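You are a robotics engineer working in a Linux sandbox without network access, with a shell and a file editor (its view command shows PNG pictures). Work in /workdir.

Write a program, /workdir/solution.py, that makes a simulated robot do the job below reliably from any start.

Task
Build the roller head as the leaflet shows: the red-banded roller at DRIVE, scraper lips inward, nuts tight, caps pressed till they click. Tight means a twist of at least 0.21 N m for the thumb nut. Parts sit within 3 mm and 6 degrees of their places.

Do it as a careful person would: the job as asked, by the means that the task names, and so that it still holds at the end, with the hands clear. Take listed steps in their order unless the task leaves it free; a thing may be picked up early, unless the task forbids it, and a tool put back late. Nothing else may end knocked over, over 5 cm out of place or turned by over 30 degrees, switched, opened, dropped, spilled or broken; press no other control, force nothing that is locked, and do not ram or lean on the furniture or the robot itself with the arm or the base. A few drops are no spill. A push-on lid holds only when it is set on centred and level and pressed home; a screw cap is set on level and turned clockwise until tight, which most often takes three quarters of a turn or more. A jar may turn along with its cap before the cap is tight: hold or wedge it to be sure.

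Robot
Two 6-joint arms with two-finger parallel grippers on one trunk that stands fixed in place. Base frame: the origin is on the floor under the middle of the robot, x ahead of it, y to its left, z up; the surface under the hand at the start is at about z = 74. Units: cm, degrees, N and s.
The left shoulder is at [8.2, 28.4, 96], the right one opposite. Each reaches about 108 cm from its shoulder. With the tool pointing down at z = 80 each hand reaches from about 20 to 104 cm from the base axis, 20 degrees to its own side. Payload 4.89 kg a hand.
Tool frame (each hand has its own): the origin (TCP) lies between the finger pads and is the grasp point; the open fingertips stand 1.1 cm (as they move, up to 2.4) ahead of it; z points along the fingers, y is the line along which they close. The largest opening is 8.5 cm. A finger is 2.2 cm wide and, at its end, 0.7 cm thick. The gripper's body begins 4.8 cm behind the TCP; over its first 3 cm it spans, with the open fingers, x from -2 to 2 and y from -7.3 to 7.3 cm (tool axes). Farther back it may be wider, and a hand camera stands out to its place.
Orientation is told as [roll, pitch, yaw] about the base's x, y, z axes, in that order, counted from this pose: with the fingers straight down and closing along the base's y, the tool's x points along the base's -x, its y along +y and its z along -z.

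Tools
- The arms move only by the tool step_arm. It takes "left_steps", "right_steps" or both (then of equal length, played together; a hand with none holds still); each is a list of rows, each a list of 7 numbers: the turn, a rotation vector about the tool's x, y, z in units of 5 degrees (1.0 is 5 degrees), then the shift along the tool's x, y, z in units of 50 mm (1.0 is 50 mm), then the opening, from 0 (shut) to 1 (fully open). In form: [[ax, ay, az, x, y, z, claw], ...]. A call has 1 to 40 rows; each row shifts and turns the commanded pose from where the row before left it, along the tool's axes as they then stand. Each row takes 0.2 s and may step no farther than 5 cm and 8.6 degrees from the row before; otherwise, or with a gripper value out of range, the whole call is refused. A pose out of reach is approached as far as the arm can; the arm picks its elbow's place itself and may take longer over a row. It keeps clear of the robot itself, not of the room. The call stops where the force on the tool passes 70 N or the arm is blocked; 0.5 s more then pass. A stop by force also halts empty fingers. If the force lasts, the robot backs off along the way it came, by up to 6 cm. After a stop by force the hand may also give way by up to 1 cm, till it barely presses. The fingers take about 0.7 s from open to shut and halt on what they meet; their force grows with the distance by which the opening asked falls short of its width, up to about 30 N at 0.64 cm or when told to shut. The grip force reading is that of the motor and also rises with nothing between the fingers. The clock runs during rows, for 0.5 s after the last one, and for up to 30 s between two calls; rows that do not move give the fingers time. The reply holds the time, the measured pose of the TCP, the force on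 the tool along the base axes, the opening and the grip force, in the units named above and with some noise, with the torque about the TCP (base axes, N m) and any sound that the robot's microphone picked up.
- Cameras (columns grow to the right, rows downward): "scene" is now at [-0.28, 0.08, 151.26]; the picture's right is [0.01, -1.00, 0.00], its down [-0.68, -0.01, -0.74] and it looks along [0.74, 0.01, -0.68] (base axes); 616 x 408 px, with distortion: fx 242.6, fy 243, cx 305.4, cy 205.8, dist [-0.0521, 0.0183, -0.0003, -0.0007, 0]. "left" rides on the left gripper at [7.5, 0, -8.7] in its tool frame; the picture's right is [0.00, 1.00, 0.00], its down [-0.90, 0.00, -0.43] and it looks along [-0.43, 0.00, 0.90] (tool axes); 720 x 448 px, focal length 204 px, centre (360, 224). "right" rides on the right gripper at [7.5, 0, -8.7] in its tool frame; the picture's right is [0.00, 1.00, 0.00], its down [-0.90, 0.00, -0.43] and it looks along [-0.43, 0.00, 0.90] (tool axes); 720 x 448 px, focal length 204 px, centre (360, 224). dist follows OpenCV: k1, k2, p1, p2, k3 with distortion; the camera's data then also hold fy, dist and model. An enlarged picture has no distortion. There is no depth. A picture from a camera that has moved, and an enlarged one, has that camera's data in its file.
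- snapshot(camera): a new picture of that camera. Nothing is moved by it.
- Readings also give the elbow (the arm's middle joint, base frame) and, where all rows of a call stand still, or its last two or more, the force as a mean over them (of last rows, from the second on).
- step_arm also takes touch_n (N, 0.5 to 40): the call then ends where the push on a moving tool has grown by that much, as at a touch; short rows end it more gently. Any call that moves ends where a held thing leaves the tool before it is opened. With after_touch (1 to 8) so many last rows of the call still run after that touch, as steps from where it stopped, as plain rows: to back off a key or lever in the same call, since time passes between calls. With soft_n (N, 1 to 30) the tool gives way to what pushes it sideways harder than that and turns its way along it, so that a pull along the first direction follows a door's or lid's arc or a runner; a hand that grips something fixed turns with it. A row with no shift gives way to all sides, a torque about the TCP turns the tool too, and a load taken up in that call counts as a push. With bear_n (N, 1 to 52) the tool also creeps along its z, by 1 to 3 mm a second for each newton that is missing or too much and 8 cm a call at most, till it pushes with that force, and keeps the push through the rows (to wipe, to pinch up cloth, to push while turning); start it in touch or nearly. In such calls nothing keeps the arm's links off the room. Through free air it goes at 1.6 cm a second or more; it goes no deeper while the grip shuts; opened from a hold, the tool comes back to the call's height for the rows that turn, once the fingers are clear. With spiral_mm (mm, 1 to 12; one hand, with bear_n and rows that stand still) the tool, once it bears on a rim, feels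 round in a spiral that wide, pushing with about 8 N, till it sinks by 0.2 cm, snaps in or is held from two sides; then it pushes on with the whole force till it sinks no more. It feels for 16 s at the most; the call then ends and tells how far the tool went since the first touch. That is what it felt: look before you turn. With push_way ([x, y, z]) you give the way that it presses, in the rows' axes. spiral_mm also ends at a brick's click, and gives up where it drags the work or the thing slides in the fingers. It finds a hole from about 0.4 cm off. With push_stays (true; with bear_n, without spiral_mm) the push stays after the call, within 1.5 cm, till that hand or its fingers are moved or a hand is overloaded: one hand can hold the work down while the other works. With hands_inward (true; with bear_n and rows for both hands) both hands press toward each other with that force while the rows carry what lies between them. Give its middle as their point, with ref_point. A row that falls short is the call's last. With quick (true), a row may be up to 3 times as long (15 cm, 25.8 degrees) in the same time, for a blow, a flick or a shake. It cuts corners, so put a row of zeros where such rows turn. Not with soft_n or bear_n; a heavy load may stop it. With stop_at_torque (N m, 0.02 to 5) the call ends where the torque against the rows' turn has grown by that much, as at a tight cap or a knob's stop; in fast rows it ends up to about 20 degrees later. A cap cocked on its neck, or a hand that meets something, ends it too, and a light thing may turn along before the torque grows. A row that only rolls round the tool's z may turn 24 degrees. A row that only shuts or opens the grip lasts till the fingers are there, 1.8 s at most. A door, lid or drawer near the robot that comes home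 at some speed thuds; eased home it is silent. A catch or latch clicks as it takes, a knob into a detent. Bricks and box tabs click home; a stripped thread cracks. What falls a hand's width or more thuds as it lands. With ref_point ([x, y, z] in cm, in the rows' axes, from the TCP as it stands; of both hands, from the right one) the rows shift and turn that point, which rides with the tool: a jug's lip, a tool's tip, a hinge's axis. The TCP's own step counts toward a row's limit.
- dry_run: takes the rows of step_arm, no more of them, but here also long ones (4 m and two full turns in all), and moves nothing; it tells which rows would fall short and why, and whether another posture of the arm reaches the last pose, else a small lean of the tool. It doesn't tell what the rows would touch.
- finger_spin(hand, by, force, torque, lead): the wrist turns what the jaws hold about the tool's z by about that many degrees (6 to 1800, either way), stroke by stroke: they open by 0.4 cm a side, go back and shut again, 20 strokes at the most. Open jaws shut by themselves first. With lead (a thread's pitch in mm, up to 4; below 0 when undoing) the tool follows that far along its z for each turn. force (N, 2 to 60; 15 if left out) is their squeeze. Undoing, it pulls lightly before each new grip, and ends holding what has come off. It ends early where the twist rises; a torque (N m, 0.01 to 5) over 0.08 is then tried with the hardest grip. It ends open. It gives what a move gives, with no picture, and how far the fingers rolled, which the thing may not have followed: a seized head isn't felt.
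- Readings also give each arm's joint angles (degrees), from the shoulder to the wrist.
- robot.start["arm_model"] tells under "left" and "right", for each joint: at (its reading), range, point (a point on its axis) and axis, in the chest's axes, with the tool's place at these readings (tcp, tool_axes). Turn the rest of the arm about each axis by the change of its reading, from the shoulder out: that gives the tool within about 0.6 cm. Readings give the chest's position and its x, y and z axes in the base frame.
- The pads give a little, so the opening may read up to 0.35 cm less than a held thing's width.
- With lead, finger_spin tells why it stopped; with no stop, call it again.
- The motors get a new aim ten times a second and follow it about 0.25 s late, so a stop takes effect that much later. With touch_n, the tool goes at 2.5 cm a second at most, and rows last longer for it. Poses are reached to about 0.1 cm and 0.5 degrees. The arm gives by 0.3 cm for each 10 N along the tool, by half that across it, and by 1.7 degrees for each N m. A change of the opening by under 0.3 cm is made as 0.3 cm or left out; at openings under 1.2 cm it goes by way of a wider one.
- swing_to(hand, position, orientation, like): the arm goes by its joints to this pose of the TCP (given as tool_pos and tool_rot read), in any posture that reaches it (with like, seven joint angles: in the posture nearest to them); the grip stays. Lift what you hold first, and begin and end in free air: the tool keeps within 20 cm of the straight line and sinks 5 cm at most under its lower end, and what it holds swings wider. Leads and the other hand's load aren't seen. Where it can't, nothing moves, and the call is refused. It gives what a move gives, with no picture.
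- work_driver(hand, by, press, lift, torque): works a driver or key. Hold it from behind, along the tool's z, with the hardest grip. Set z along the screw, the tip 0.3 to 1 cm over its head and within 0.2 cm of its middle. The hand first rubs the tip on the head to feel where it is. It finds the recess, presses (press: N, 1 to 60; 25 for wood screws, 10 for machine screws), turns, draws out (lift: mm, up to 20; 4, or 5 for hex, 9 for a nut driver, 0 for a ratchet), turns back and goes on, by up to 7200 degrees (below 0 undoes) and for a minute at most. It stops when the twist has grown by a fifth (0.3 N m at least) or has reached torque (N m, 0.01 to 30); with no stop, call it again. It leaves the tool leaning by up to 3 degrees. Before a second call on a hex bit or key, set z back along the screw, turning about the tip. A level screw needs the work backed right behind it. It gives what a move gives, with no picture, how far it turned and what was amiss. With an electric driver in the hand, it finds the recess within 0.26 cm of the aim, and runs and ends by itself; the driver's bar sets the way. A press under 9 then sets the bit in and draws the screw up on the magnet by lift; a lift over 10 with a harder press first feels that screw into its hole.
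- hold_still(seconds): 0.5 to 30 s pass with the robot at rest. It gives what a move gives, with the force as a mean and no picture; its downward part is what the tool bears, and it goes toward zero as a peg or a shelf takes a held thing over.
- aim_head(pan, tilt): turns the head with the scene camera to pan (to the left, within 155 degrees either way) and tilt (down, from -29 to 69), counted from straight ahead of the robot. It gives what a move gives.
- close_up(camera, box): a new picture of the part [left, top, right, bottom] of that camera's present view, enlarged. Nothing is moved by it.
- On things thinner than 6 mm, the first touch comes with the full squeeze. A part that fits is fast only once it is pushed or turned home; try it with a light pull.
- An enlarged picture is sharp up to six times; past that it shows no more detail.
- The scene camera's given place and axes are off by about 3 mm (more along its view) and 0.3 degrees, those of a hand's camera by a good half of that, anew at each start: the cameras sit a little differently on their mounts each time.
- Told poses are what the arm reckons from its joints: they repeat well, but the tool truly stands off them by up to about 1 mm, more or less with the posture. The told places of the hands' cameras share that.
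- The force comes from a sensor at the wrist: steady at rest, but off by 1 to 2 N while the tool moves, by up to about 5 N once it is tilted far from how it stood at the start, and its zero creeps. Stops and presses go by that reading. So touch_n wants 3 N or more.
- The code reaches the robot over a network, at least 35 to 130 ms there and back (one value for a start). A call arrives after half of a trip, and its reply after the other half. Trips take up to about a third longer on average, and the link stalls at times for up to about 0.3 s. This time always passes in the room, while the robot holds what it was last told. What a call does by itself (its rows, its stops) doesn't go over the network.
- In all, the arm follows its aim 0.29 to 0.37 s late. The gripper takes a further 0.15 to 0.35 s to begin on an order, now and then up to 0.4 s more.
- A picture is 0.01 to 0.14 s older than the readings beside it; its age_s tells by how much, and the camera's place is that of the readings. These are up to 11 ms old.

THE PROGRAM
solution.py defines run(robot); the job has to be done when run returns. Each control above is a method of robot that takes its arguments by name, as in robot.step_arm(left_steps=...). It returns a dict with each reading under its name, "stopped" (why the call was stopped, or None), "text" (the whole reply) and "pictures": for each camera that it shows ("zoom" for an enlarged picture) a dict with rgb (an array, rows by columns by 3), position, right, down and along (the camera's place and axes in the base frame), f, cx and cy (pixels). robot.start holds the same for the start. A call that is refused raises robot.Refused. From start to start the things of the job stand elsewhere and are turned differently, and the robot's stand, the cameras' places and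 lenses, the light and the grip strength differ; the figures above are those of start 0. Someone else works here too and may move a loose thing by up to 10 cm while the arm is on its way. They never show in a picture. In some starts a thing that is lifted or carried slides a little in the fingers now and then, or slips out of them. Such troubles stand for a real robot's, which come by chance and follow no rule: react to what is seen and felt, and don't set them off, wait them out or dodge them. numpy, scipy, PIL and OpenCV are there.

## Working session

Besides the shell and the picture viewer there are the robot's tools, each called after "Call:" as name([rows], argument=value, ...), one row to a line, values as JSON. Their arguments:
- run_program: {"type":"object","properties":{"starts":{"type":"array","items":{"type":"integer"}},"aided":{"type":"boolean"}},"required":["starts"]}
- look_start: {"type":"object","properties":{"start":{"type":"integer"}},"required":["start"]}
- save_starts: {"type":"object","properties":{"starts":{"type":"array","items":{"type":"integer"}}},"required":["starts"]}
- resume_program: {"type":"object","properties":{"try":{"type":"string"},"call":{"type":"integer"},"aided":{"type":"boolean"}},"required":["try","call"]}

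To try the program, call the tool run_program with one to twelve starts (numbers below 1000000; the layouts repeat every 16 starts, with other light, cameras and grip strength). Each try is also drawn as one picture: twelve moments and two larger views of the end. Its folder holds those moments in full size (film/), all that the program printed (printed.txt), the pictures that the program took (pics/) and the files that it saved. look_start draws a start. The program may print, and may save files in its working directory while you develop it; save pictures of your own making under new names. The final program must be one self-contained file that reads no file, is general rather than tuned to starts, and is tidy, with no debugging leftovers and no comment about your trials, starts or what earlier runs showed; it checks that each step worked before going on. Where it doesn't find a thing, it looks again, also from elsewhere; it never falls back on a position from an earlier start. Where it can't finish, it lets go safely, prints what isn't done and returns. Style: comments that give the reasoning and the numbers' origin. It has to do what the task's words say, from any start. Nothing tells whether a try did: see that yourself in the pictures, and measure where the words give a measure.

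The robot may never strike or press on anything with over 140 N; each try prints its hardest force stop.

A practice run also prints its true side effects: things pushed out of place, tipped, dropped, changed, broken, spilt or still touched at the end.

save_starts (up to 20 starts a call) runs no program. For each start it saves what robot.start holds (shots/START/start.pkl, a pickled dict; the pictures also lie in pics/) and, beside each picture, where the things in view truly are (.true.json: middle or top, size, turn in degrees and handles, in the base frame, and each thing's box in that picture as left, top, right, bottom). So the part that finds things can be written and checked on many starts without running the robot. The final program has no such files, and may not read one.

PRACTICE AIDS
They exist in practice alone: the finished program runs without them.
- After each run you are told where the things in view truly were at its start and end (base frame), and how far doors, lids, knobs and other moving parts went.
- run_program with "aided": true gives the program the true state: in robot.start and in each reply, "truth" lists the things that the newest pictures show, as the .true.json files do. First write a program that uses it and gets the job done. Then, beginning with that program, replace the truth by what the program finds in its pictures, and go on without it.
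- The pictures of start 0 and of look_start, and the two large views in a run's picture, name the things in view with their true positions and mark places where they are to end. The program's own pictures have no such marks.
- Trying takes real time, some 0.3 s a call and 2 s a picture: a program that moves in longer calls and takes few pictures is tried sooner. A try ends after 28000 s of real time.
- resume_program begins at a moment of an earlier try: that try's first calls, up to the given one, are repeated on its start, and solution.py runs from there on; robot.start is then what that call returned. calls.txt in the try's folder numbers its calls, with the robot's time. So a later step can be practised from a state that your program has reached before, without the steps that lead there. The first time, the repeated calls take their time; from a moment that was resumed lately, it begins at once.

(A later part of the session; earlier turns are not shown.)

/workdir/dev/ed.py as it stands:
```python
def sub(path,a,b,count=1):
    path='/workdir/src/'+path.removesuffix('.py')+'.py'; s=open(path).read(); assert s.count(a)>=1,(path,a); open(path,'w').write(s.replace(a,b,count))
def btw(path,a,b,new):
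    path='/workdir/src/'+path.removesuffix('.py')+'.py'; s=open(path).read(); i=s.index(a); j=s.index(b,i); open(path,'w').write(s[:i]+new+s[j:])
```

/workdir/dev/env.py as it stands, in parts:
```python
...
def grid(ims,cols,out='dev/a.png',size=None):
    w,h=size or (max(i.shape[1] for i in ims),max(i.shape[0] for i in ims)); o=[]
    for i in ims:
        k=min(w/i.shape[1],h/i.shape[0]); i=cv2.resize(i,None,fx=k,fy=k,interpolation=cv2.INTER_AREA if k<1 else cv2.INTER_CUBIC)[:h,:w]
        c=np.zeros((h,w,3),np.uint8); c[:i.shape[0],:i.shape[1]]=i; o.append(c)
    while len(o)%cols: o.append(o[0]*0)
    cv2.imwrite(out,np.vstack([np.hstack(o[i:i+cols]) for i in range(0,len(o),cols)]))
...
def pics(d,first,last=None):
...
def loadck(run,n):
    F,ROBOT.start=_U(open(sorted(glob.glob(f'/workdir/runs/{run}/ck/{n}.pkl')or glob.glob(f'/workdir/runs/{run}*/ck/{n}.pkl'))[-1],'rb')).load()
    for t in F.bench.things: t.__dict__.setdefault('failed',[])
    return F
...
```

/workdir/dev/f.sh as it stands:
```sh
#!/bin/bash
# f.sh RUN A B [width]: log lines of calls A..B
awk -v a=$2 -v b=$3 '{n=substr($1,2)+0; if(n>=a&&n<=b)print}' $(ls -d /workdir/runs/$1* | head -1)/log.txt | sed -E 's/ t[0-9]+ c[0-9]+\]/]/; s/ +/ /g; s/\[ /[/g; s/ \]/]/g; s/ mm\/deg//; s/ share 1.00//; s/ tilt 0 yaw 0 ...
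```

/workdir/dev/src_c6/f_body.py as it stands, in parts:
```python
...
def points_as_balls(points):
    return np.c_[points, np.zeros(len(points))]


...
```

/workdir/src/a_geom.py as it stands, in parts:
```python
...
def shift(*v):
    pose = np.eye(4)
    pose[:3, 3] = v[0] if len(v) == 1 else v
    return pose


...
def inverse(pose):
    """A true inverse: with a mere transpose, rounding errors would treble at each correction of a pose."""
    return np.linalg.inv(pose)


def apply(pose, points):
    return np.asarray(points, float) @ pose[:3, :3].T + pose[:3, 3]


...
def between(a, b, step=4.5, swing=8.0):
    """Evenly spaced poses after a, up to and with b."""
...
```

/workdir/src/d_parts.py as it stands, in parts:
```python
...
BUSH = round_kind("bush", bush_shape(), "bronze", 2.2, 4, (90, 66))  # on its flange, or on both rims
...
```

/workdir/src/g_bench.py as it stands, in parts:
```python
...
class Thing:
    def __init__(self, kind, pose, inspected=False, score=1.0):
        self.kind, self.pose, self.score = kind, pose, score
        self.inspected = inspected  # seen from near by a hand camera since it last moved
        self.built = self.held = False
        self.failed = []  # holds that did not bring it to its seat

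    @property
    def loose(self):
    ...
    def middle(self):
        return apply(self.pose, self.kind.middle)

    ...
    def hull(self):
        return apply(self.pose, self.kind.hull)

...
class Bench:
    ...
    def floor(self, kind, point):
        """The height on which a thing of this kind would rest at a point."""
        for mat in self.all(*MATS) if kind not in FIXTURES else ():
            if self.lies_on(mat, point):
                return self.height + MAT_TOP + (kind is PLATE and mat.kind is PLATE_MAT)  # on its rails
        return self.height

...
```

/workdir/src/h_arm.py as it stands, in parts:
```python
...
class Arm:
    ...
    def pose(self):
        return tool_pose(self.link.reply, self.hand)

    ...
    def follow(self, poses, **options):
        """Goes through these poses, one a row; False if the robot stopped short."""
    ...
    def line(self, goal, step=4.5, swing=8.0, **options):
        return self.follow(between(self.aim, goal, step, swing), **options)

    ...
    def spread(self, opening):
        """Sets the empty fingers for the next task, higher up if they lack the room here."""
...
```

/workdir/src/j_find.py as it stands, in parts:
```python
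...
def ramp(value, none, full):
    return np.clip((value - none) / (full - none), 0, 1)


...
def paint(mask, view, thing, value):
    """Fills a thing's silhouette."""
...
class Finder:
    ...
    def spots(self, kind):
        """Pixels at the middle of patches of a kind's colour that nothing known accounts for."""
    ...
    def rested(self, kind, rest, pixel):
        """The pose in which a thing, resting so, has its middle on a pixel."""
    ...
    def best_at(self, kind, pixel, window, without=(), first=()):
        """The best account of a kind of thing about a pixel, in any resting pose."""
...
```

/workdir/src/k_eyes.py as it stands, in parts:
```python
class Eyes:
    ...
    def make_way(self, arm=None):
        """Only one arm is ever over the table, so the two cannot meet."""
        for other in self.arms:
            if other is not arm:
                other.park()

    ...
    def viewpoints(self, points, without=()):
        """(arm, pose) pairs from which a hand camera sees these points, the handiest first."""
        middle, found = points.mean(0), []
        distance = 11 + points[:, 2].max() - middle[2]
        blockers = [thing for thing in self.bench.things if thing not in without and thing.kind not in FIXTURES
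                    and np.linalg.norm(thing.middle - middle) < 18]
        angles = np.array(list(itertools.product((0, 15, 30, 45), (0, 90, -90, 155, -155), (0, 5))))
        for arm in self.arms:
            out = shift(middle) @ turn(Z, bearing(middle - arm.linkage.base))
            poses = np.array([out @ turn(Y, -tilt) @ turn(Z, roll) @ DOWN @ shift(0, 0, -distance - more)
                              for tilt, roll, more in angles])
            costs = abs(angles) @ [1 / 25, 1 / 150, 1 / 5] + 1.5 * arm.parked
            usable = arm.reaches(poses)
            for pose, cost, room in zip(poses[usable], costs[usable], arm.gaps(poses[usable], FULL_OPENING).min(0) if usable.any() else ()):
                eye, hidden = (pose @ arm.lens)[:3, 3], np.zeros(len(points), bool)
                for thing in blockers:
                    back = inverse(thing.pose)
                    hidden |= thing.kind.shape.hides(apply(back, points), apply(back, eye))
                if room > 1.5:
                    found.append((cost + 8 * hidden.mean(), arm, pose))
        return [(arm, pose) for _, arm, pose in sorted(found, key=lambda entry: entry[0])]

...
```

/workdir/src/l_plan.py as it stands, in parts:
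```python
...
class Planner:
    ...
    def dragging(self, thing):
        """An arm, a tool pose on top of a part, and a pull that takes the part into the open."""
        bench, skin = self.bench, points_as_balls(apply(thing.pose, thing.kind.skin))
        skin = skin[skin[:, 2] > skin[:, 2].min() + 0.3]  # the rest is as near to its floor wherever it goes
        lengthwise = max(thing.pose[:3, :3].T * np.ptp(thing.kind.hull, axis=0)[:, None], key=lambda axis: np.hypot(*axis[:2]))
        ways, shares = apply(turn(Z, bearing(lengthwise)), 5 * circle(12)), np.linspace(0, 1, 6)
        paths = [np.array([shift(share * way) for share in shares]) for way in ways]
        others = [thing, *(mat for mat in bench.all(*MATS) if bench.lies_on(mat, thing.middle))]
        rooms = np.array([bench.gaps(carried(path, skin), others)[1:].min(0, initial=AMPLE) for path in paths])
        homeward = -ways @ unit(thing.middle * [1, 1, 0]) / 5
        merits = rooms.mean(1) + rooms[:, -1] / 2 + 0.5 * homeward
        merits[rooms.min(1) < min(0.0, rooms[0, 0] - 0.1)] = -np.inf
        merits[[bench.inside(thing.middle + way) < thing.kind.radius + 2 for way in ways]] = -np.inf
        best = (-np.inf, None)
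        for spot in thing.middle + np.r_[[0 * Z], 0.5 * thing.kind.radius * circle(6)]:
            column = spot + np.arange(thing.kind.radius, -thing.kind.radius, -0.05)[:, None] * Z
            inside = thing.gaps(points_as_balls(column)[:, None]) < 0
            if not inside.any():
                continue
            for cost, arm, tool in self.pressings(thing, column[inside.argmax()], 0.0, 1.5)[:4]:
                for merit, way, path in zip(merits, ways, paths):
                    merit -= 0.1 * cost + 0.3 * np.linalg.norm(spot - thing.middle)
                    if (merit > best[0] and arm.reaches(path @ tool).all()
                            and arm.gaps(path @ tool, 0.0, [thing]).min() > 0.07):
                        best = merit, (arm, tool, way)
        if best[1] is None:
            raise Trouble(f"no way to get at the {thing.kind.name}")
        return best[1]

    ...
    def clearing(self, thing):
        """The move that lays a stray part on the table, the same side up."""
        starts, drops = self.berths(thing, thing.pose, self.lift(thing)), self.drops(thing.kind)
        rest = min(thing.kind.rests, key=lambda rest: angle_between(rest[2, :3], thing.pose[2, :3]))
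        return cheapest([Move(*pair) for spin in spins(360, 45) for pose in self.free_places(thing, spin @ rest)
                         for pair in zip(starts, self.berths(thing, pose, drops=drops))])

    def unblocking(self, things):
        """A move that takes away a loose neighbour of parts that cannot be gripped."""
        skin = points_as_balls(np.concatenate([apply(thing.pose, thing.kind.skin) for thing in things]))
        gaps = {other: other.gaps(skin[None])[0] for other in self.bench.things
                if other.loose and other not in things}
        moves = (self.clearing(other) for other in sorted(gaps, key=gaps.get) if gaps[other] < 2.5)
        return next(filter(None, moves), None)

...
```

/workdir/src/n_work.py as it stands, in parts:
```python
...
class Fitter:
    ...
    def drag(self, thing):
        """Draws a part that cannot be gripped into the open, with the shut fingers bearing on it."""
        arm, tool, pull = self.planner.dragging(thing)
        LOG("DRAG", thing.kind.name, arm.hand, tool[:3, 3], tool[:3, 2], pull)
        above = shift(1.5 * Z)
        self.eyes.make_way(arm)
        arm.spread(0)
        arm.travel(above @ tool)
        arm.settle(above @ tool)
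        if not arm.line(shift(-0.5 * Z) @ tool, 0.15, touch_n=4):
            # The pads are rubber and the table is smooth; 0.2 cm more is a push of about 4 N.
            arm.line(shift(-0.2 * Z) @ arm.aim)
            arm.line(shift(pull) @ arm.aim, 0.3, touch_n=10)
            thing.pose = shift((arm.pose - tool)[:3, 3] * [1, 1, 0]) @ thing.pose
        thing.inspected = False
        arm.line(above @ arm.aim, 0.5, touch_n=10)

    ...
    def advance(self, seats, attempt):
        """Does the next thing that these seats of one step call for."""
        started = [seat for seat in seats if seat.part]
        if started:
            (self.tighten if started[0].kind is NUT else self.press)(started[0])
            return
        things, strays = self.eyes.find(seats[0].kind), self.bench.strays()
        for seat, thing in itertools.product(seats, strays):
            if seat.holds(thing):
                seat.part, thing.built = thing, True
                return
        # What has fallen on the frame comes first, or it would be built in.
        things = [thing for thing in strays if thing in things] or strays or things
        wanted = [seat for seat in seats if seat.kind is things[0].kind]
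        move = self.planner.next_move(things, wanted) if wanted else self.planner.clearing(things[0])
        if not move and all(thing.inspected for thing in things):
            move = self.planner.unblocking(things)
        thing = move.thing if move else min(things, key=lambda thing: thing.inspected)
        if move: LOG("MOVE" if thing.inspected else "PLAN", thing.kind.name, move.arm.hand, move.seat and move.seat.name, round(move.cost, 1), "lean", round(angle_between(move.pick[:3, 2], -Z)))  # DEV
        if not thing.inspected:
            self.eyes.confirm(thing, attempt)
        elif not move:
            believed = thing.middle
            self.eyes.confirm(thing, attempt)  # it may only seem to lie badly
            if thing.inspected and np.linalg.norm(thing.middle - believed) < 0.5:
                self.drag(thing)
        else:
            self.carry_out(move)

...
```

```bash
cd /workdir; cat src/j_find.py src/i_head.py
```

```text
# ---------------------------------------------------------------------------
# Finding things: colour proposes places, and the edges of the models decide
# ---------------------------------------------------------------------------

def ramp(value, none, full):
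    return np.clip((value - none) / (full - none), 0, 1)


def tints(rgb):
    """For each colour of the kit, how well every pixel shows it (0 to 1).

    The light's colour cancels when all is taken relative to the wooden top.  The bounds
    enclose the values measured on each kind of part.
    """
    red, green, blue = cv2.split(np.log(cv2.GaussianBlur(rgb.astype(np.float32), (0, 0), 1) + 6))
    u, v, light = red - green, blue - green, green
    wood = (abs(u - 0.22) < 0.12) & (abs(v + 0.32) < 0.16) & (light > 4)
    usual = [np.median(value[wood]) for value in (u, v, light)] if wood.mean() > 0.02 else (0.21, -0.31, 5)
    u, v, light = u - np.float32(usual[0]), v - np.float32(usual[1]), light - np.float32(usual[2])
    grey = ramp(np.hypot(u + 0.2, v - 0.31), 0.2, 0.12)
    return {"wood": lambda: ramp(np.hypot(u, v), 0.16, 0.1),
            "purple": lambda: ramp(np.hypot(u + 0.09, v - 0.62), 0.2, 0.12),
            "white": lambda: grey * ramp(light, -0.7, -0.35),
            "grey": lambda: grey * ramp(light, 0.55, 0.2),
            "black": lambda: grey * ramp(light, 0.2, -0.2),
            "bronze": lambda: ramp(v, -0.1, -0.22) * ramp(u, -0.45, -0.3),
            "cream": lambda: ramp(u + 0.4 * v, -0.02, -0.07) * ramp(np.hypot(u, v), 0.36, 0.28)
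            * ramp(v, 0.28, 0.2),
            "blue": lambda: ramp(u, -0.25, -0.4) * ramp(v, 0.45, 0.6),
            "green": lambda: ramp(u, -0.4, -0.55) * ramp(v, 0.3, 0.15),
            "red": lambda: ramp(u, 0.3, 0.5) * ramp(v, -0.1, 0.05)}


def paint(mask, view, thing, value):
    """Fills a thing's silhouette."""
    for solid in thing.kind.shape.solids + thing.kind.shape.bulk:
        corners = np.concatenate([np.c_[solid.outline(), np.full(len(solid.outline()), z)]
                                  for z in (solid.low, solid.high)])
        pixels = np.clip(view.project(apply(thing.pose, corners)), -9000, 9000)
        cv2.fillConvexPoly(mask, cv2.convexHull(np.round(pixels).astype(np.int32)), value)


class Sighting(Thing):
    """A thing as one picture shows it.  score and colour are 0 to 1; worth ranks rivals."""

    def __init__(self, kind, guess, view, slack, belief):
        fit = Fit(kind.shape, guess, [view], slack, belief)
        if kind.twins and fit.score > 0.25:
            poses = [fit.pose] + [fit.pose @ twin for twin in kind.twins]
            # A twin that would have to stand on its head in the table is no rival.
            floor = apply(fit.pose, kind.hull)[:, 2].min() - 1
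            best = max((pose for pose in poses if apply(pose, kind.hull)[:, 2].min() > floor),
                       key=lambda pose: view.agreement(kind.shape, pose))
            if best is not fit.pose:
                fit = Fit(kind.shape, best, [view], 2 / view.scale(best[:3, 3]), belief)
        super().__init__(kind, kind.upright(fit.pose), score=fit.score)
        self.share, self.worth, self.colour = fit.share, view.agreement(kind.shape, fit.pose), 1.0

    def __repr__(self):  # DEV
        return f"{self.kind.name} {self.middle} tilt {self.tilt:.0f} yaw {bearing(self.pose[:3, 0]):.0f} score {self.score:.2f} share {self.share:.2f} colour {self.colour:.2f} worth {self.worth:.1f}"  # DEV


class Finder:
    """Looks for things in one picture: from the head, or from a hand that is near some focus."""

    def __init__(self, view, bench, focus=None):
        self.view, self.bench, self.own = view, bench, list(view.blockers)
        self.focus, self.near = focus, focus is not None
        self.tint = functools.lru_cache(None)(lambda colour, table=tints(view.rgb): table[colour]())
        green = cv2.GaussianBlur(view.rgb[..., 1].astype(np.float32), (0, 0), 1)
        self.relief = cv2.morphologyEx(green, cv2.MORPH_GRADIENT, np.ones((5, 5))) / (green + 20)

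    def piece(self, point, radius, without=(), scale=np.inf):
        """A piece of the picture that knows what may stand in the way of that point."""
        piece, sight = self.view.around(point, radius, scale), unit(point - self.view.eye)
        piece.blockers = self.own + [
            (thing.kind.shape, thing.pose) for thing in self.bench.things
            if thing not in without and thing.kind not in FIXTURES
            and np.linalg.norm(np.cross(thing.middle - point, sight)) < radius + thing.kind.radius]
        return piece

    def table_outline(self):
        """The corners of the large smooth stretches of wood."""
        smooth = np.uint8((self.tint("wood") > 0.5) & (self.relief < 0.16))
        _, labels, stats, _ = cv2.connectedComponentsWithStats(
            cv2.morphologyEx(smooth, cv2.MORPH_OPEN, np.ones((9, 9), np.uint8)))
        areas = stats[1:, cv2.CC_STAT_AREA]
        large = np.isin(labels, 1 + np.flatnonzero(areas > 0.1 * areas.sum()))
        hull = cv2.convexHull(cv2.findNonZero(np.uint8(large)))
        return self.view.at_height(hull[:, 0], self.bench.height)[:, :2].astype(np.float32)

    def spots(self, kind):
        """Pixels at the middle of patches of a kind's colour that nothing known accounts for."""
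        view, bench = self.view, self.bench
        free = np.zeros(view.rgb.shape[:2], np.uint8)
        top = np.concatenate([np.c_[bench.outline, np.full(len(bench.outline), bench.height + rise)]
                              for rise in (0, 1.5)])
        top = top[(top - view.eye) @ view.pose[:3, 2] > 0]
        cv2.fillConvexPoly(free, cv2.convexHull(np.clip(view.project(top), -9000, 9000).astype(np.int32)), 1)
        grounds = bench.all(*MATS) + (bench.ledges() if self.near and kind.colour not in ("white", "grey") else [])
        for thing in bench.things:
            if thing not in grounds:
                paint(free, view, thing, 0)
        patch = self.tint(kind.colour) * free
        if kind is GEAR:  # hardly paler than the wood, but toothed
            patch *= ramp(self.relief, 0.08, 0.2)
        size = kind.blob * view.scale(view.at_height(view.size / 2, bench.height))
        step = max(1, int(size / 8))
        patch = cv2.resize(patch, None, fx=1 / step, fy=1 / step, interpolation=cv2.INTER_AREA)
        inner, outer = (cv2.GaussianBlur(patch, (0, 0), width * size / step, borderType=cv2.BORDER_CONSTANT)
                        for width in (0.3, 0.5 * kind.radius / kind.blob + 0.5))
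        patch = inner - outer
        for _ in range(kind.count + 7):
            _, height, _, peak = cv2.minMaxLoc(patch)
            if height < 0.06:
                return
            yield (np.array(peak) + 0.5) * step
            cv2.circle(patch, peak, int((0.75 * size + 0.25 * size * kind.radius / kind.blob) / step), 0, -1)

    def rested(self, kind, rest, pixel):
        """The pose in which a thing, resting so, has its middle on a pixel."""
        pose = rest @ shift(-kind.middle)
        rise = -apply(pose, kind.hull)[:, 2].min()
        floor = self.bench.floor(kind, self.view.at_height(pixel, self.bench.height + MAT_TOP + rise))
        for ledge in self.bench.ledges()[::-1] if kind in PARTS else ():
            solid = ledge.kind.shape.solids[0]
            top = apply(ledge.pose, [[0, 0, solid.low], [0, 0, solid.high]])[:, 2].max()
            point = self.view.at_height(pixel, top + rise)
            if top + rise < self.view.eye[2] and solid.side_distance(apply(inverse(ledge.pose), point)[:2]) < 0:
                floor = top
        return shift(self.view.at_height(pixel, floor + rise)) @ pose

    def match(self, kind, poses, window, without=()):
        """Slides each pose over the picture by up to window cm; the best place for each, best first."""
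        point = np.mean([apply(pose, kind.middle) for pose in poses], 0)
        piece = self.piece(point, kind.radius + window, without, 30 / kind.radius)
        reach = int(window * piece.scale(point)) + 1
        gx, gy = piece.slopes(0)
        xx, xy, yy = (gx * gx).sum(-1), (gx * gy).sum(-1), (gy * gy).sum(-1)
        layers = []
        for angle in np.radians(np.arange(0, 180, 15)):
            across = xx * np.cos(angle) ** 2 + xy * np.sin(2 * angle) + yy * np.sin(angle) ** 2
            power = np.maximum(across - 4 * (xx + yy - across), 0).astype(np.float32)
            layers.append(cv2.blur(cv2.dilate(power / (power + 3), np.ones((2, 2))), (2, 2), anchor=(0, 0)))
        grid = np.stack(np.meshgrid(*map(np.arange, piece.size)), -1)
        layers.append(sample(self.tint(kind.colour), self.view.project(piece.eye + piece.rays(grid)))[..., 0])
        windows = np.lib.stride_tricks.sliding_window_view(
            np.pad(layers, ((0, 0), (reach, reach), (reach, reach))), (2 * reach + 1,) * 2, (1, 2))
        found = []
        for pose in poses:
            _, pixels, normals, share = piece.outline(kind.shape, pose, 150)
            if share < 0.3 or len(pixels) < 15:
                continue
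            bins = np.round(np.degrees(np.arctan2(normals[:, 1], normals[:, 0])) / 15).astype(int) % 12
            edges = windows[(bins, *np.round(pixels).astype(int).T[::-1])].mean(0)
            core = np.clip(np.round(piece.project(apply(pose, kind.core))), 0, piece.size - 1).astype(int)
            scores = edges * (0.4 + windows[(-1, *core.T[::-1])].mean(0))
            middle, best = apply(pose, kind.middle), cv2.minMaxLoc(scores)
            moved = piece.at_height(piece.project(middle) + best[3] - reach, middle[2])
            found.append((best[1], shift(moved - middle) @ pose))
        return [pose for _, pose in sorted(found, key=lambda pair: -pair[0])]

    def sight(self, kind, pose, without=()):
        """Fits a thing.  It is taken to rest flat on its floor unless the picture says otherwise."""
        # The mats' edges are rounded, and show as lines only in a coarse picture.
        piece = self.piece(apply(pose, kind.middle), kind.radius + 1, without, 5 if kind in MATS else np.inf)
        slack = 0.06 * kind.radius + 0.05
        resting, leaning = stiffness([1.5, 1.5, 0.06], [0.3, 0.3, 8]), stiffness([1.5, 1.5, 0.5 if self.near else 0.1], 8)
        seen = Sighting(kind, pose, piece, slack, leaning if kind in PARTS else resting)
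        if kind in PARTS and seen.score > 0.25:
            axis = seen.pose[:3, 2]
            flat = turn_onto(axis, axis * [0, 0, 1] if abs(axis[2]) > 0.7 else axis * [1, 1, 0]) @ seen.pose
            flat = self.rested(kind, placed(flat, 0), self.view.project(seen.middle))
            rival = Sighting(kind, flat, piece, slack / 2, resting)
            seen = rival if rival.worth > seen.worth - 0.1 * abs(seen.worth) else seen
        core = apply(seen.pose, kind.core)
        core = core[piece.shows(core)] if piece.shows(core).sum() > 5 else core
        seen.colour = sample(self.tint(kind.colour), self.view.project(core)).mean()
        if kind in ROLLERS and self.banded(seen.pose, piece) == (kind is IDLE):
            seen.colour = 0.0
        return seen

    @staticmethod
    def banded(pose, view):
        """Whether a roller is redder at its bands than 1 cm nearer its middle; None if they are hidden."""
        out, heights = np.tile(circle(36), (2, 1)), np.repeat([2.3, 9.9], 36)[:, None]
        points = apply(pose, 2.5 * out + heights * Z)
        shown = ((out @ pose[:3, :3].T * unit(view.eye - points)).sum(1) > 0.3) & view.shows(points)
        if shown.sum() < 6:
            return None
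        inward = np.sign(6.1 - heights[shown]) * [1.0, -0.3, -0.15, 0, 0.15, 0.3]
        pixels = view.project(points[shown, None] + inward[..., None] * pose[:3, 2])
        tones = np.log(sample(view.rgb, pixels) + 6.0) @ [1, -1, 0]
        LOG("     red", round(np.median(tones.max(1) - tones[:, 0]), 2))
        return np.median(tones.max(1) - tones[:, 0]) > 0.15

    def best_at(self, kind, pixel, window, without=(), first=()):
        """The best account of a kind of thing about a pixel, in any resting pose."""
        poses = self.match(kind, [*first, *(self.rested(kind, rest, pixel) for rest in kind.rests)],
                           window, without)
        chosen = []
        # A shape looks a little different where it has slid to, so the best are slid again.
        for pose in poses and self.match(kind, poses[:10], window / 2, without):
            if len(chosen) < 3 and all(angle_between(pose[:3, 2], other[:3, 2]) > 40
                                       or kind.radius > 4 and gap(pose, other)[1] > 25 for other in chosen):
                chosen.append(pose)
        return max((self.sight(kind, pose, without) for pose in chosen),
                   key=lambda seen: seen.worth, default=None)

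    def search(self, kind):
        """Adds the missing things of a kind to the bench; a sure one ousts a doubtful one."""
        bench = self.bench
        if sum(not thing.doubtful for thing in bench.all(kind)) >= kind.count:
            return
        found = [self.best_at(kind, spot, 0.6 * kind.blob + 0.2 * kind.radius) for spot in self.spots(kind)]
        LOG("   ", *[seen for seen in found if seen and seen.score > 0.35])
        for seen in sorted(filter(None, found), key=lambda seen: -seen.worth):
            if not self.credible(seen):
                continue
            weakest = min(bench.all(kind), key=lambda thing: thing.score, default=None)
            if len(bench.all(kind)) == kind.count and weakest.doubtful and not seen.doubtful:
                bench.strike(weakest)
            if len(bench.all(kind)) < kind.count:
                bench.things.append(Thing(kind, seen.pose, self.settles(seen), seen.score))

    def search_mats(self):
        """The two mats differ only in their holders, so they are told apart as a pair."""
        table = [[self.best_at(kind, spot, 12) for kind in MATS]
                 for spot in itertools.islice(self.spots(MATS[0]), 2)]
        LOG("   ", *[seen for row in table for seen in row])
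        pairs = [[seen for seen in (row[column] for row, column in zip(table, order)) if seen and seen.colour > 0.3]
                 for order in ((0, 1), (1, 0))]
        for seen in max(pairs, key=lambda pair: (len(pair), sum(seen.worth for seen in pair))):
            self.bench.things.append(Thing(seen.kind, seen.pose))

    def credible(self, seen, without=()):
        core = points_as_balls(apply(seen.pose, seen.kind.core))
        others = [thing for thing in self.bench.things if thing not in without and thing.kind not in FIXTURES]
        taken = [thing.gaps(core[:, None]) < 0.3 * (thing not in self.bench.ledges()) for thing in others]
        clash = np.any(taken, 0).mean() > 0.35
        # The leaflet shows pictures of the parts, and nothing of the kit lies behind it.
        printed = any(leaflet.kind.shape.hides(apply(inverse(leaflet.pose), seen.middle[None]),
                                               apply(inverse(leaflet.pose), self.view.eye))[0]
                      for leaflet in self.bench.all(LEAFLET))
        disproved = seen.doubtful and sum(
            phantom.kind is seen.kind and np.linalg.norm(phantom.middle - seen.middle) < 3
            for phantom in self.bench.phantoms) > 1
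        # Gloss can bleach a part; with all its edges showing, a trace of its colour will do.
        coloured = seen.colour > (0.05 if seen.score > 0.68 else 0.3)
        in_reach = self.bench.inside(seen.middle) > -1 and (seen.kind in FIXTURES or np.hypot(*seen.middle[:2]) < 125)
        return seen.score > 0.42 and seen.share > 0.3 and coloured and in_reach and not (clash or printed or disproved)

    def sees(self, thing):
        piece = self.piece(thing.middle, thing.kind.radius + 1, [thing])
        return piece.outline(thing.kind.shape, thing.pose, 100)[3] > 0.6 and piece.scale(thing.middle) > 9

    def settles(self, seen):
        """Whether a part's pose can be relied on: seen from near, and either clearly or head on."""
        return self.near and seen.kind in PARTS and (
            not seen.doubtful or np.linalg.norm(seen.middle - self.focus) < 5)

    def review(self, thing):
        """Corrects a thing's pose, or strikes it off if it is not where it should show."""
        kind, alone = thing.kind, [thing]
        seen = self.sight(kind, thing.pose, alone)
        # A shape also matches a bit of itself a good way off, so a poor match is sought farther.
        for window in (1.5, max(3.0, 0.7 * kind.radius)):
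            if seen.score < 0.65 or not self.credible(seen, alone) or window == 1.5 and not thing.inspected:
                other = self.best_at(kind, self.view.project(thing.middle), window, alone, [thing.pose, seen.pose])
                seen = max(filter(None, (seen, other)), key=lambda seen: (self.credible(seen, alone), seen.worth))
        LOG("    review", seen, "moved", seen.middle - thing.middle)
        moved = np.linalg.norm(seen.middle - thing.middle) > 1.5
        if not self.credible(seen, alone):
            self.bench.strike(thing)
        elif self.settles(seen) or moved or not thing.inspected:
            thing.pose, thing.inspected = seen.pose, self.settles(seen)
            thing.score = seen.score if moved else max(seen.score, thing.score)

    def review_frame(self):
        """Follows the frame, and all that is built on it, if it has been pushed elsewhere."""
        bench, frame, whole = self.bench, self.bench.frame, self.bench.assembly()
        seen = self.sight(whole.kind, frame.pose, bench.standing)
        LOG("    frame", seen, seen.middle - frame.middle)
        if not frame.inspected or seen.score < 0.42 or gap(seen.pose, frame.pose)[0] > 1.5:
            seen = self.best_at(whole.kind, self.view.project(frame.middle), 12, bench.standing, first=[frame.pose])
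            if seen and seen.score > 0.42:
                pose = min(seen.pose @ spins(360, 180), key=lambda pose: gap(pose, frame.pose)[1])
                distance, angle = gap(pose, frame.pose)
                if distance > 0.8 or angle > 3:  # less is left to the hand cameras, which see it better
                    bench.move_frame(pose)
                    frame.inspected = False

    def update(self):
        """Brings the loose parts on the bench into line with this picture."""
        for kind in PARTS:
            for thing in self.bench.all(kind):
                if thing.loose and self.sees(thing):
                    self.review(thing)
        for kind in (FRAME, *PARTS):
            self.search(kind)


class Head:
    """The head camera.  It sees the whole table, but places things only to about 1 cm."""

    FOCAL = 1400.0  # about six times the widest lens, the most that is still sharp

    def __init__(self, link):
        self.link, self.error = link, np.eye(4)
        link.call("aim_head", pan=0.0, tilt=42.0)
        self.picture = link.call("snapshot", camera="scene")["pictures"]["scene"]
        self.told = np.eye(4)
        self.told[:3] = np.array([self.picture[key] for key in ("right", "down", "along", "position")]).T

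    def look(self, points):
        """One sharp picture of these points, put together from close-ups."""
        whole, size = self.picture, np.array(self.picture["rgb"].shape[1::-1])
        pose = self.error @ self.told
        pixels = View(whole["rgb"], pose, self.FOCAL, (0, 0)).project(points)
        low, span = np.floor(pixels.min(0)), np.ptp(pixels, axis=0).astype(int)
        counts = np.ceil(span / (0.9 * size)).astype(int)
        matrix = np.array([[whole["f"], 0, whole["cx"]], [0, whole.get("fy", whole["f"]), whole["cy"]],
                           [0, 0, 1]])
        canvas, cover = np.zeros((*span[::-1], 3), np.float32), np.zeros(span[::-1], np.float32)
        gains = []
        for cell in itertools.product(*map(range, counts)):
            middle = low + span * (np.array(cell) + 0.5) / counts
            rays = np.c_[(middle + [[-0.5], [0.5]] * size) / self.FOCAL, [1, 1]]
            box = cv2.projectPoints(rays, np.zeros(3), np.zeros(3), matrix, whole.get("dist"))[0][:, 0]
            box += np.maximum(-box[0], 0) - np.maximum(box[1] - size, 0)
            tile = self.link.call("close_up", camera="scene", box=box.ravel().tolist())["pictures"]["zoom"]
            zoom = self.FOCAL / tile["f"]
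            warp = np.c_[zoom * np.eye(2), -low - zoom * (np.array([tile["cx"], tile["cy"]]) - 0.5)]
            rgb = cv2.warpAffine(tile["rgb"].astype(np.float32), warp, span, borderMode=cv2.BORDER_REPLICATE)
            weight = cv2.warpAffine(np.outer(*map(np.hanning, tile["rgb"].shape[:2])).astype(np.float32), warp, span)
            # Each close-up has its own exposure: match it to what it overlaps.
            both = (weight > 1e-4) & (cover > 1e-4) & (rgb[..., 1] > 50) & (rgb[..., 1] < 210)
            gains.append(np.median(canvas[both][:, 1] / cover[both] / rgb[both][:, 1]) if both.any() else 1)
            canvas += rgb * (gains[-1] * weight)[..., None]
            cover += weight
        return View(canvas / np.maximum(cover, 1e-12)[..., None] / np.mean(gains), pose, self.FOCAL, -low)
```

```bash
cd /workdir; export OPENBLAS_NUM_THREADS=1; H=95 python dev/t.py 023_start102 1205 1466 green | cut -c1-170 | head -20; python - <<'E'
exec(open('dev/env.py').read())
ims=pics('023_start102',1240,1275); print(len(ims)); grid(ims[:12],4,size=(400,250))
E
```

```text
1205 TRUE [76.2, -37.1, 75.5] tilt 0 yaw -169
1210 gripped 1.75 1.8 [-0.25 0.11 0.59] 19.8
1211 TRUE [76.2, -37.0, 78.5] tilt 1 yaw -169
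1212 FORCED DROP cap from [90.9 -16.4 93.8] frame [7.56 -3.41 19.8 ]
1213 TRUE [91.0, -14.2, 87.9] tilt 0 yaw -141
1214 TROUBLE the cap slipped out of the fingers 
1258 cap [88.3 -8.92 77.2] tilt 86 yaw 23 s0.75 share 0.44 c0.83 w1.2 cap [88.3 -8.9 77.2] tilt 86 yaw 24 s0.75 share 0.44 c0
1301 TROUBLE no cap is to be seen 
1340 cap [88.4 -9.05 77.2] tilt 84 yaw 24 s0.71 share 0.25 c0.88 w1.2 cap [88.4 -9.05 77.2] tilt 84 yaw 24 s0.71 share 0.25 c
1383 TROUBLE no cap is to be seen 
1422 cap [88.4 -8.83 77.1] tilt 86 yaw 23 s0.82 share 0.40 c0.69 w1.3
1465 TROUBLE no cap is to be seen 
16
```

View /workdir/dev/a.png

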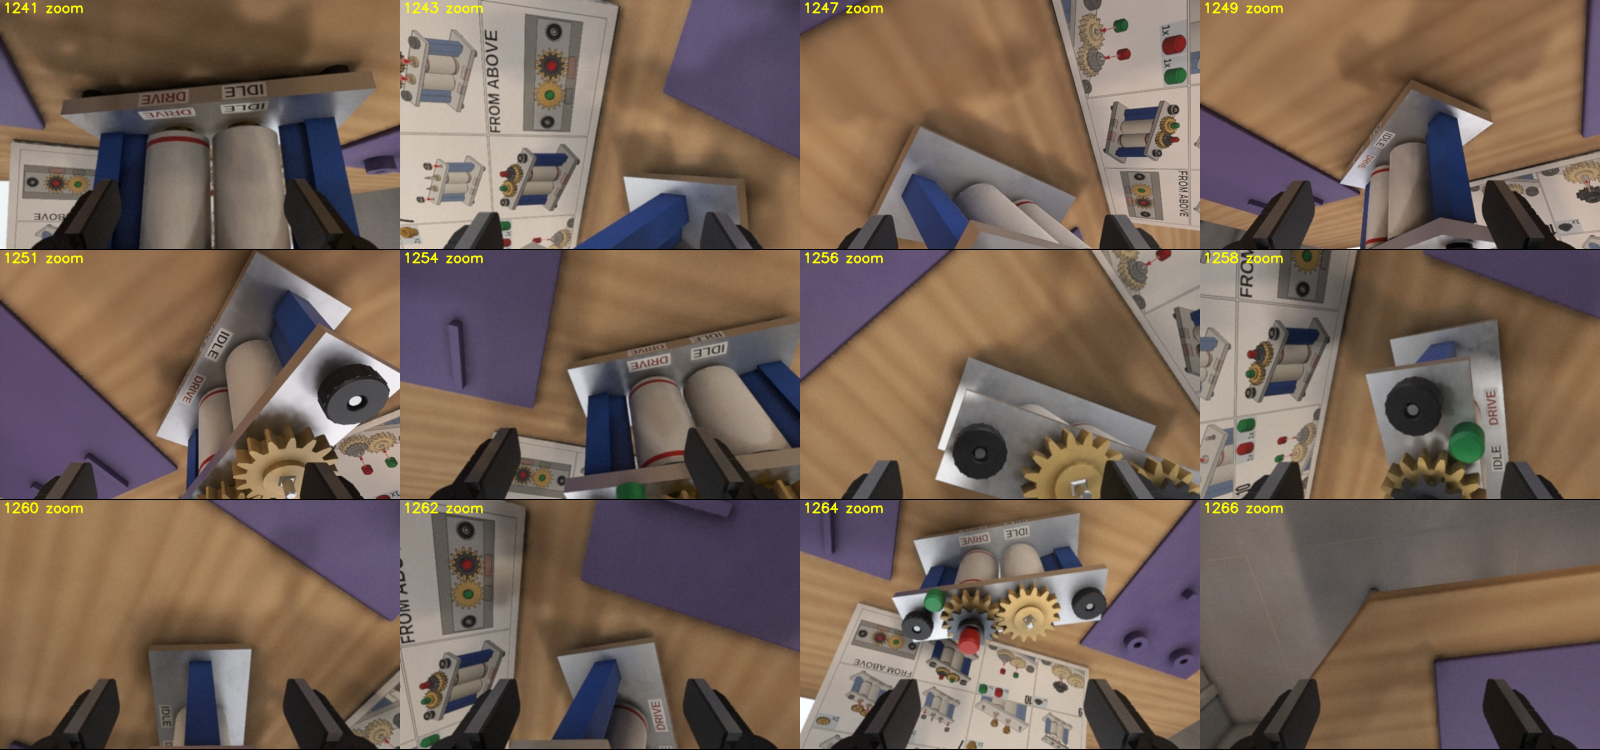

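```bash
cd /workdir; export OPENBLAS_NUM_THREADS=1; dev/f.sh 023_start99 145 200 | grep -v settle | cut -c1-150 | head -32; H=95 python dev/t.py 023_start99 145 166 idle | grep TRUE | cut -c1-170 | head; python - <<'E'
exec(open('dev/env.py').read())
ims=pics('023_start99',148,164)+pics('023_start103',146,152); print(len(ims)); grid(ims[:12],4,size=(400,250))
E
```

```text
[145] CHECKPOINT
[145] MOVE idle roller left idle roller at the IDLE end 1.2 lean 20
[149] red 0.0
[149] review idle roller [97.36 17.01 80.21] tilt 0 yaw -1 score 0.79 colour 0.96 worth 33.7 moved [-0.08 0.1 0.04]
[150] measure idle roller score 0.82 [0.11 -0.11 -0.24 0.01 0.02 0.04]
[156] at [0.15 0.41 0.46 0.27 0.13 0.12]
[157] gripped 1.2 1.2 [-0.32 0.02 0.06] 42.7
[159] measure idle roller score 0.31 share 0.63 [-0.01 0.87 -3.59 0.34 -0.27 0.63]
[160] regrasp 0.3111829173686252 [-0. 0.09 -0.36 0.34 -0.27 0.63]
[160] TROUBLE the idle roller has shifted in the fingers 
[162] measure idle roller score 0.31 share 0.63 [0.05 0.89 -3.5 0.34 -0.3 0.55]
[163] regrasp 0.3108067638061312 [0. 0.09 -0.35 0.34 -0.3 0.55]
[167] put down 0.0 [0. -0.2 29.9 -0.03 -0.1 0.] [-0.18 -0.15 0.12]
[178] frame frame [80.82 -12.77 75.29] tilt 0 yaw -177 score 0.73 colour 0.85 worth 120.2 [0.18 0. 0.02]
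[178] review plate [88.69 -39.52 76.32] tilt 0 yaw 90 score 0.90 colour 0.93 worth 52.9 moved [0.01 -0. -0.]
[178] red 0.0
[178] red 0.0
[178] red 0.0
[178] red 0.01
[178] review idle roller [97.59 16.95 80.17] score 0.72 share 0.96 colour 0.99 worth 28.7 moved [0.22 -0.05 -0.02]
[178] review scraper [86.26 29.81 78.82] tilt 0 yaw -78 score 0.87 colour 1.00 worth 35.5 moved [-0. -0.01 0.]
[178] review scraper [84.97 12.3 79.6] tilt 0 yaw 112 score 0.80 colour 1.00 worth 31.4 moved [-0. -0.01 -0.]
[178] review gear [80.98 -40.92 75.37] tilt 0 yaw 15 score 0.81 colour 0.82 worth 21.4 moved [0. -0. -0.]
[178] review gear [92.92 -24.36 74.71] tilt 9 yaw 114 score 0.83 colour 0.77 worth 22.5 moved [-0.94 0.87 0.01]
[178] review sprocket [83.83 -55.35 74.48] tilt 0 yaw 159 score 0.73 colour 0.79 worth 13.8 moved [-0.01 -0. 0.]
[178] review bush [73.13 18.99 75.87] score 0.84 colour 0.64 worth 14.1 moved [-0. 0.07 0.06]
[178] review bush [80.37 32.27 75.07] tilt 0 yaw -0 score 0.80 colour 0.99 worth 13.0 moved [-0.01 0.01 -0.]
[178] review nut [65.24 -21.28 74.92] score 0.80 colour 0.81 worth 11.6 moved [0. -0.01 0.]
[178] review nut [64.44 -32.18 74.92] tilt 0 yaw -0 score 0.78 colour 0.78 worth 11.0 moved [-0.01 -0.01 -0.]
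[178] review red cap [62.55 -52.37 74.65] score 0.83 colour 0.90 worth 7.3 moved [0. -0. -0.]
[178] review green cap [73.46 -41.09 75.46] score 0.87 colour 0.96 worth 7.8 moved [0.01 0. 0.]
[180] measure frame score 0.63 [0.38 0.7 0.45 0.07 -0.07 -0.09]
145 TRUE [97.4, 16.9, 81.5] tilt 0 yaw 180
9
```

View /workdir/dev/a.png

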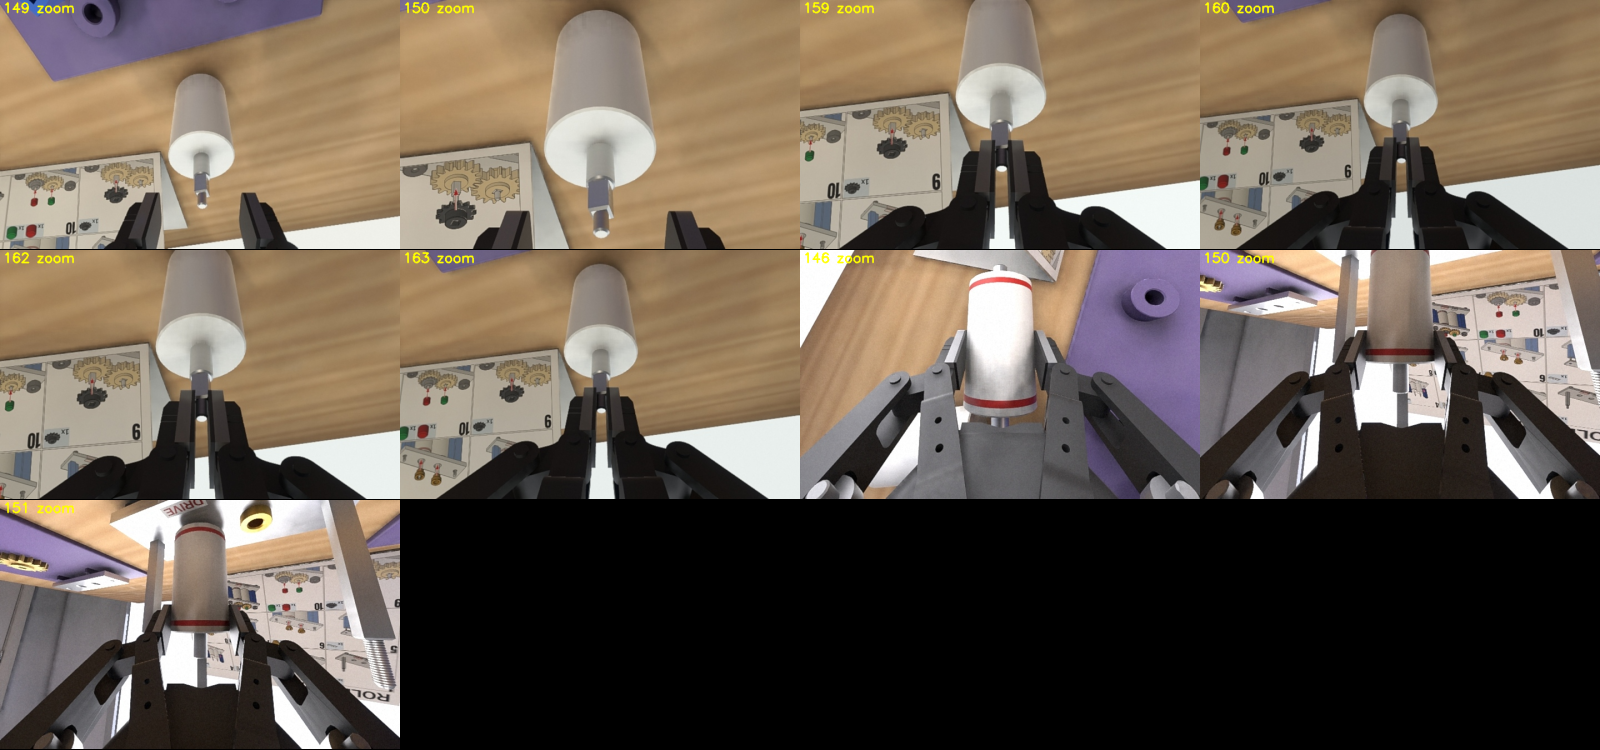

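```bash
cd /workdir; export OPENBLAS_NUM_THREADS=1; cp -r src dev/src_c7; python - <<'E'
exec(open('dev/ed.py').read())
sub('j_find','''        for thing in bench.things:
            if thing not in grounds:
                paint(free, view, thing, 0)
''','''        for thing in sorted(bench.things, key=lambda thing: thing.middle[2]):
            paint(free, view, thing, int(thing in grounds))
''')
sub('j_find','''    def rested(self, kind, rest, pixel):
        """The pose in which a thing, resting so, has its middle on a pixel."""''','''    def rested(self, kind, rest, pixel, verge=0.0):
        """The pose in which a thing, resting so, has its middle on a pixel.

        It is put on a ledge if that is less than verge cm beyond the ledge's edge.
        """''')
sub('j_find','''apply(inverse(ledge.pose), point)[:2]) < 0:''','''apply(inverse(ledge.pose), point)[:2]) < verge:''')
sub('j_find','''    def best_at(self, kind, pixel, window, without=(), first=()):''','''    def best_at(self, kind, pixel, window, without=(), first=(), verge=0.0):''')
sub('j_find','''self.rested(kind, rest, pixel) for rest in kind.rests''','''self.rested(kind, rest, pixel, verge) for rest in kind.rests''')
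sub('j_find','''        found = [self.best_at(kind, spot, 0.6 * kind.blob + 0.2 * kind.radius) for spot in self.spots(kind)]
''','''        found = []
        for spot in self.spots(kind):
            # Close to the edge of a ledge, the thing may lie on it or below it.
            levels = {round(self.rested(kind, kind.rests[0], spot, verge)[2, 3]): verge for verge in (-1, 1, 0)}
            found += [self.best_at(kind, spot, 0.6 * kind.blob + 0.2 * kind.radius, verge=verge)
                      for verge in levels.values()]
''')
sub('j_find','''            seen = rival if rival.worth > seen.worth - 0.1 * abs(seen.worth) else seen
''','''            lowest = min(seen.hull(), key=lambda point: point[2])
            sunk = lowest[2] < min(self.bench.floor(BUSH, point) for point in (lowest, seen.middle)) - 0.45
            if sunk or rival.worth > seen.worth - 0.1 * abs(seen.worth):
                seen = rival
''')
sub('k_eyes','(0, 90, -90, 155, -155), (0, 5))))','(0, 90, -90, 155, -155), (0, 5, 10))))')
sub('n_work','''            move = self.planner.unblocking(things)
''','''            move = self.planner.unblocking(things)
''')
sub('l_plan','''        """A move that takes away a loose neighbour of parts that cannot be gripped."""
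        skin = points_as_balls(np.concatenate([apply(thing.pose, thing.kind.skin) for thing in things]))
        gaps = {other: other.gaps(skin[None])[0] for other in self.bench.things
                if other.loose and other not in things}
        moves = (self.clearing(other) for other in sorted(gaps, key=gaps.get) if gaps[other] < 2.5)
        return next(filter(None, moves), None)''','''        """For parts that are hemmed in, a move that takes one of them away, or else a neighbour."""
        skin = points_as_balls(np.concatenate([apply(thing.pose, thing.kind.skin) for thing in things]))
        gaps = {other: other.gaps(skin[None])[0] for other in self.bench.things if other.loose}
        moves = (self.clearing(other) for other in sorted(gaps, key=gaps.get) if gaps[other] < 2.5)
        return next(filter(None, moves), None)''')
sub('n_work','''            # The pads are rubber and the table is smooth; 0.2 cm more is a push of about 4 N.
            arm.line(shift(-0.2 * Z) @ arm.aim)
            arm.line(shift(pull) @ arm.aim, 0.3, touch_n=10)
''','''            # The pads are rubber and the table is smooth, so a light push takes the part along.
            arm.follow([arm.aim] * 3 + between(arm.aim, shift(pull) @ arm.aim, 0.2),
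                       bear_n=6, push_way=(-arm.pose[2, :3]).tolist())
''')
sub('n_work','''        above = shift(1.5 * Z)
        self.eyes.make_way(arm)
        arm.spread(0)''','''        thing.dragged.append((thing.middle, pull))
        above = shift(1.5 * Z)
        self.eyes.make_way(arm)
        arm.spread(0)''')
sub('g_bench','''        self.failed = []  # holds that did not bring it to its seat
''','''        self.failed = []  # holds that did not bring it to its seat
        self.dragged = []  # from where and which way it was dragged
''')
sub('l_plan','''        merits[rooms.min(1) <''','''        for place, pull in thing.dragged:  # what has left it where it was is not done again
            merits -= 3 * ramp(ways @ pull / 25, 0.5, 1) * (np.linalg.norm(place - thing.middle) < 1.5)
        merits[rooms.min(1) <''')
E
sed -i "s/for t in F.bench.things: t.__dict__.setdefault('failed',\[\])/for t in F.bench.things: t.__dict__.setdefault('failed',[]); t.__dict__.setdefault('dragged',[])/" dev/env.py; grep -n "failed" dev/rec.py; cat dev/drop.py; cat dev/build.sh; for r in 023_start102 023_start108 023_start107; do grep -h CHECKPOINT runs/$r/log.txt | cut -d' ' -f1 | tr -d '[' | tr '\n' ' ' | cut -c1-600; echo; done
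```

```text
# ==== dev: lets go of the load at random on its way, to test the recovery ====
DROP_P = 0.3; DROP_KINDS = None
_travel0 = Arm.travel; _rng = None; _tried = {}
def _travel(self, goal):
    global _rng
    if _rng is None: _rng = np.random.default_rng(int(self.link.robot.start['pictures']['scene']['rgb'].astype(np.int64).sum()) % 2**31 + int(self.link.reply['t']))
    thing = self.load
    if thing and not getattr(thing, 'tested', False) and (DROP_KINDS is None or thing.kind.name in DROP_KINDS):
        thing.tested = True
        if _rng.random() < DROP_P and _tried.get(thing.kind.name, 0) < 2:
            _tried[thing.kind.name] = _tried.get(thing.kind.name, 0) + 1
            rows, aims = self.rows(self.route(goal) + [goal] * 6)
            rows, aims = rows[:40], aims[:41]
            k = int((len(rows) - 6) * _rng.uniform(0.2, 1.05))
            for row in rows[k:]: row[6] = min(1, (self.opening + 1.5) / 8.5)
            LOG("FORCED DROP", thing.kind.name, "from", apply(aims[k] @ self.grasp, thing.kind.middle), "frame", apply(inverse(self.bench.frame.pose) @ aims[k] @ self.grasp, thing.kind.middle))
            r = self.link.call("step_arm", **{f"{self.hand}_steps": rows})
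            self.aim = self.pose if r["stopped"] else aims[-1]
            self.follow([self.aim] * 6)
    _travel0(self, goal)
Arm.travel = _travel
#!/bin/bash
# build.sh final | build.sh [extra files after src, e.g. experiments]
cd /workdir
if [ "$1" = final ]; then cat src/*.py | grep -v -e '^ *LOG(' -e '# DEV$' > solution.py
else cat src/*.py "$@" dev/rec.py > solution.py; fi
python -m py_compile solution.py && wc -l solution.py
30 42 70 97 101 142 147 173 198 202 227 232 235 260 280 284 313 318 343 372 398 428 656 681 1052 1079 1105 1108 1138 1166 1192 1201 1227 1230 1313 1395 

30 33 62 89 93 131 137 162 186 211 231 235 261 265 294 323 349 353 379 513 518 549 738 768 771 807 811 832 836 865 891 894 924 937 941 952 956 966 970 981 985 995 999 1009 1013 1023 1027 1037 1041 1052 1056 1067 1071 1082 1086 1096 1100 1110 1114 1124 1128 1138 1142 1152 1156 1167 1171 1181 1185 

30 72 100 103 139 144 156 181 210 215 241 268 273 299 303 332 335 362 389 393 404 408 419 423 426 437 441 465 493 608 612 640 956 982 1013 1042 1054 1057 1083 1111 1114 1127 1155 1164 1191 
```

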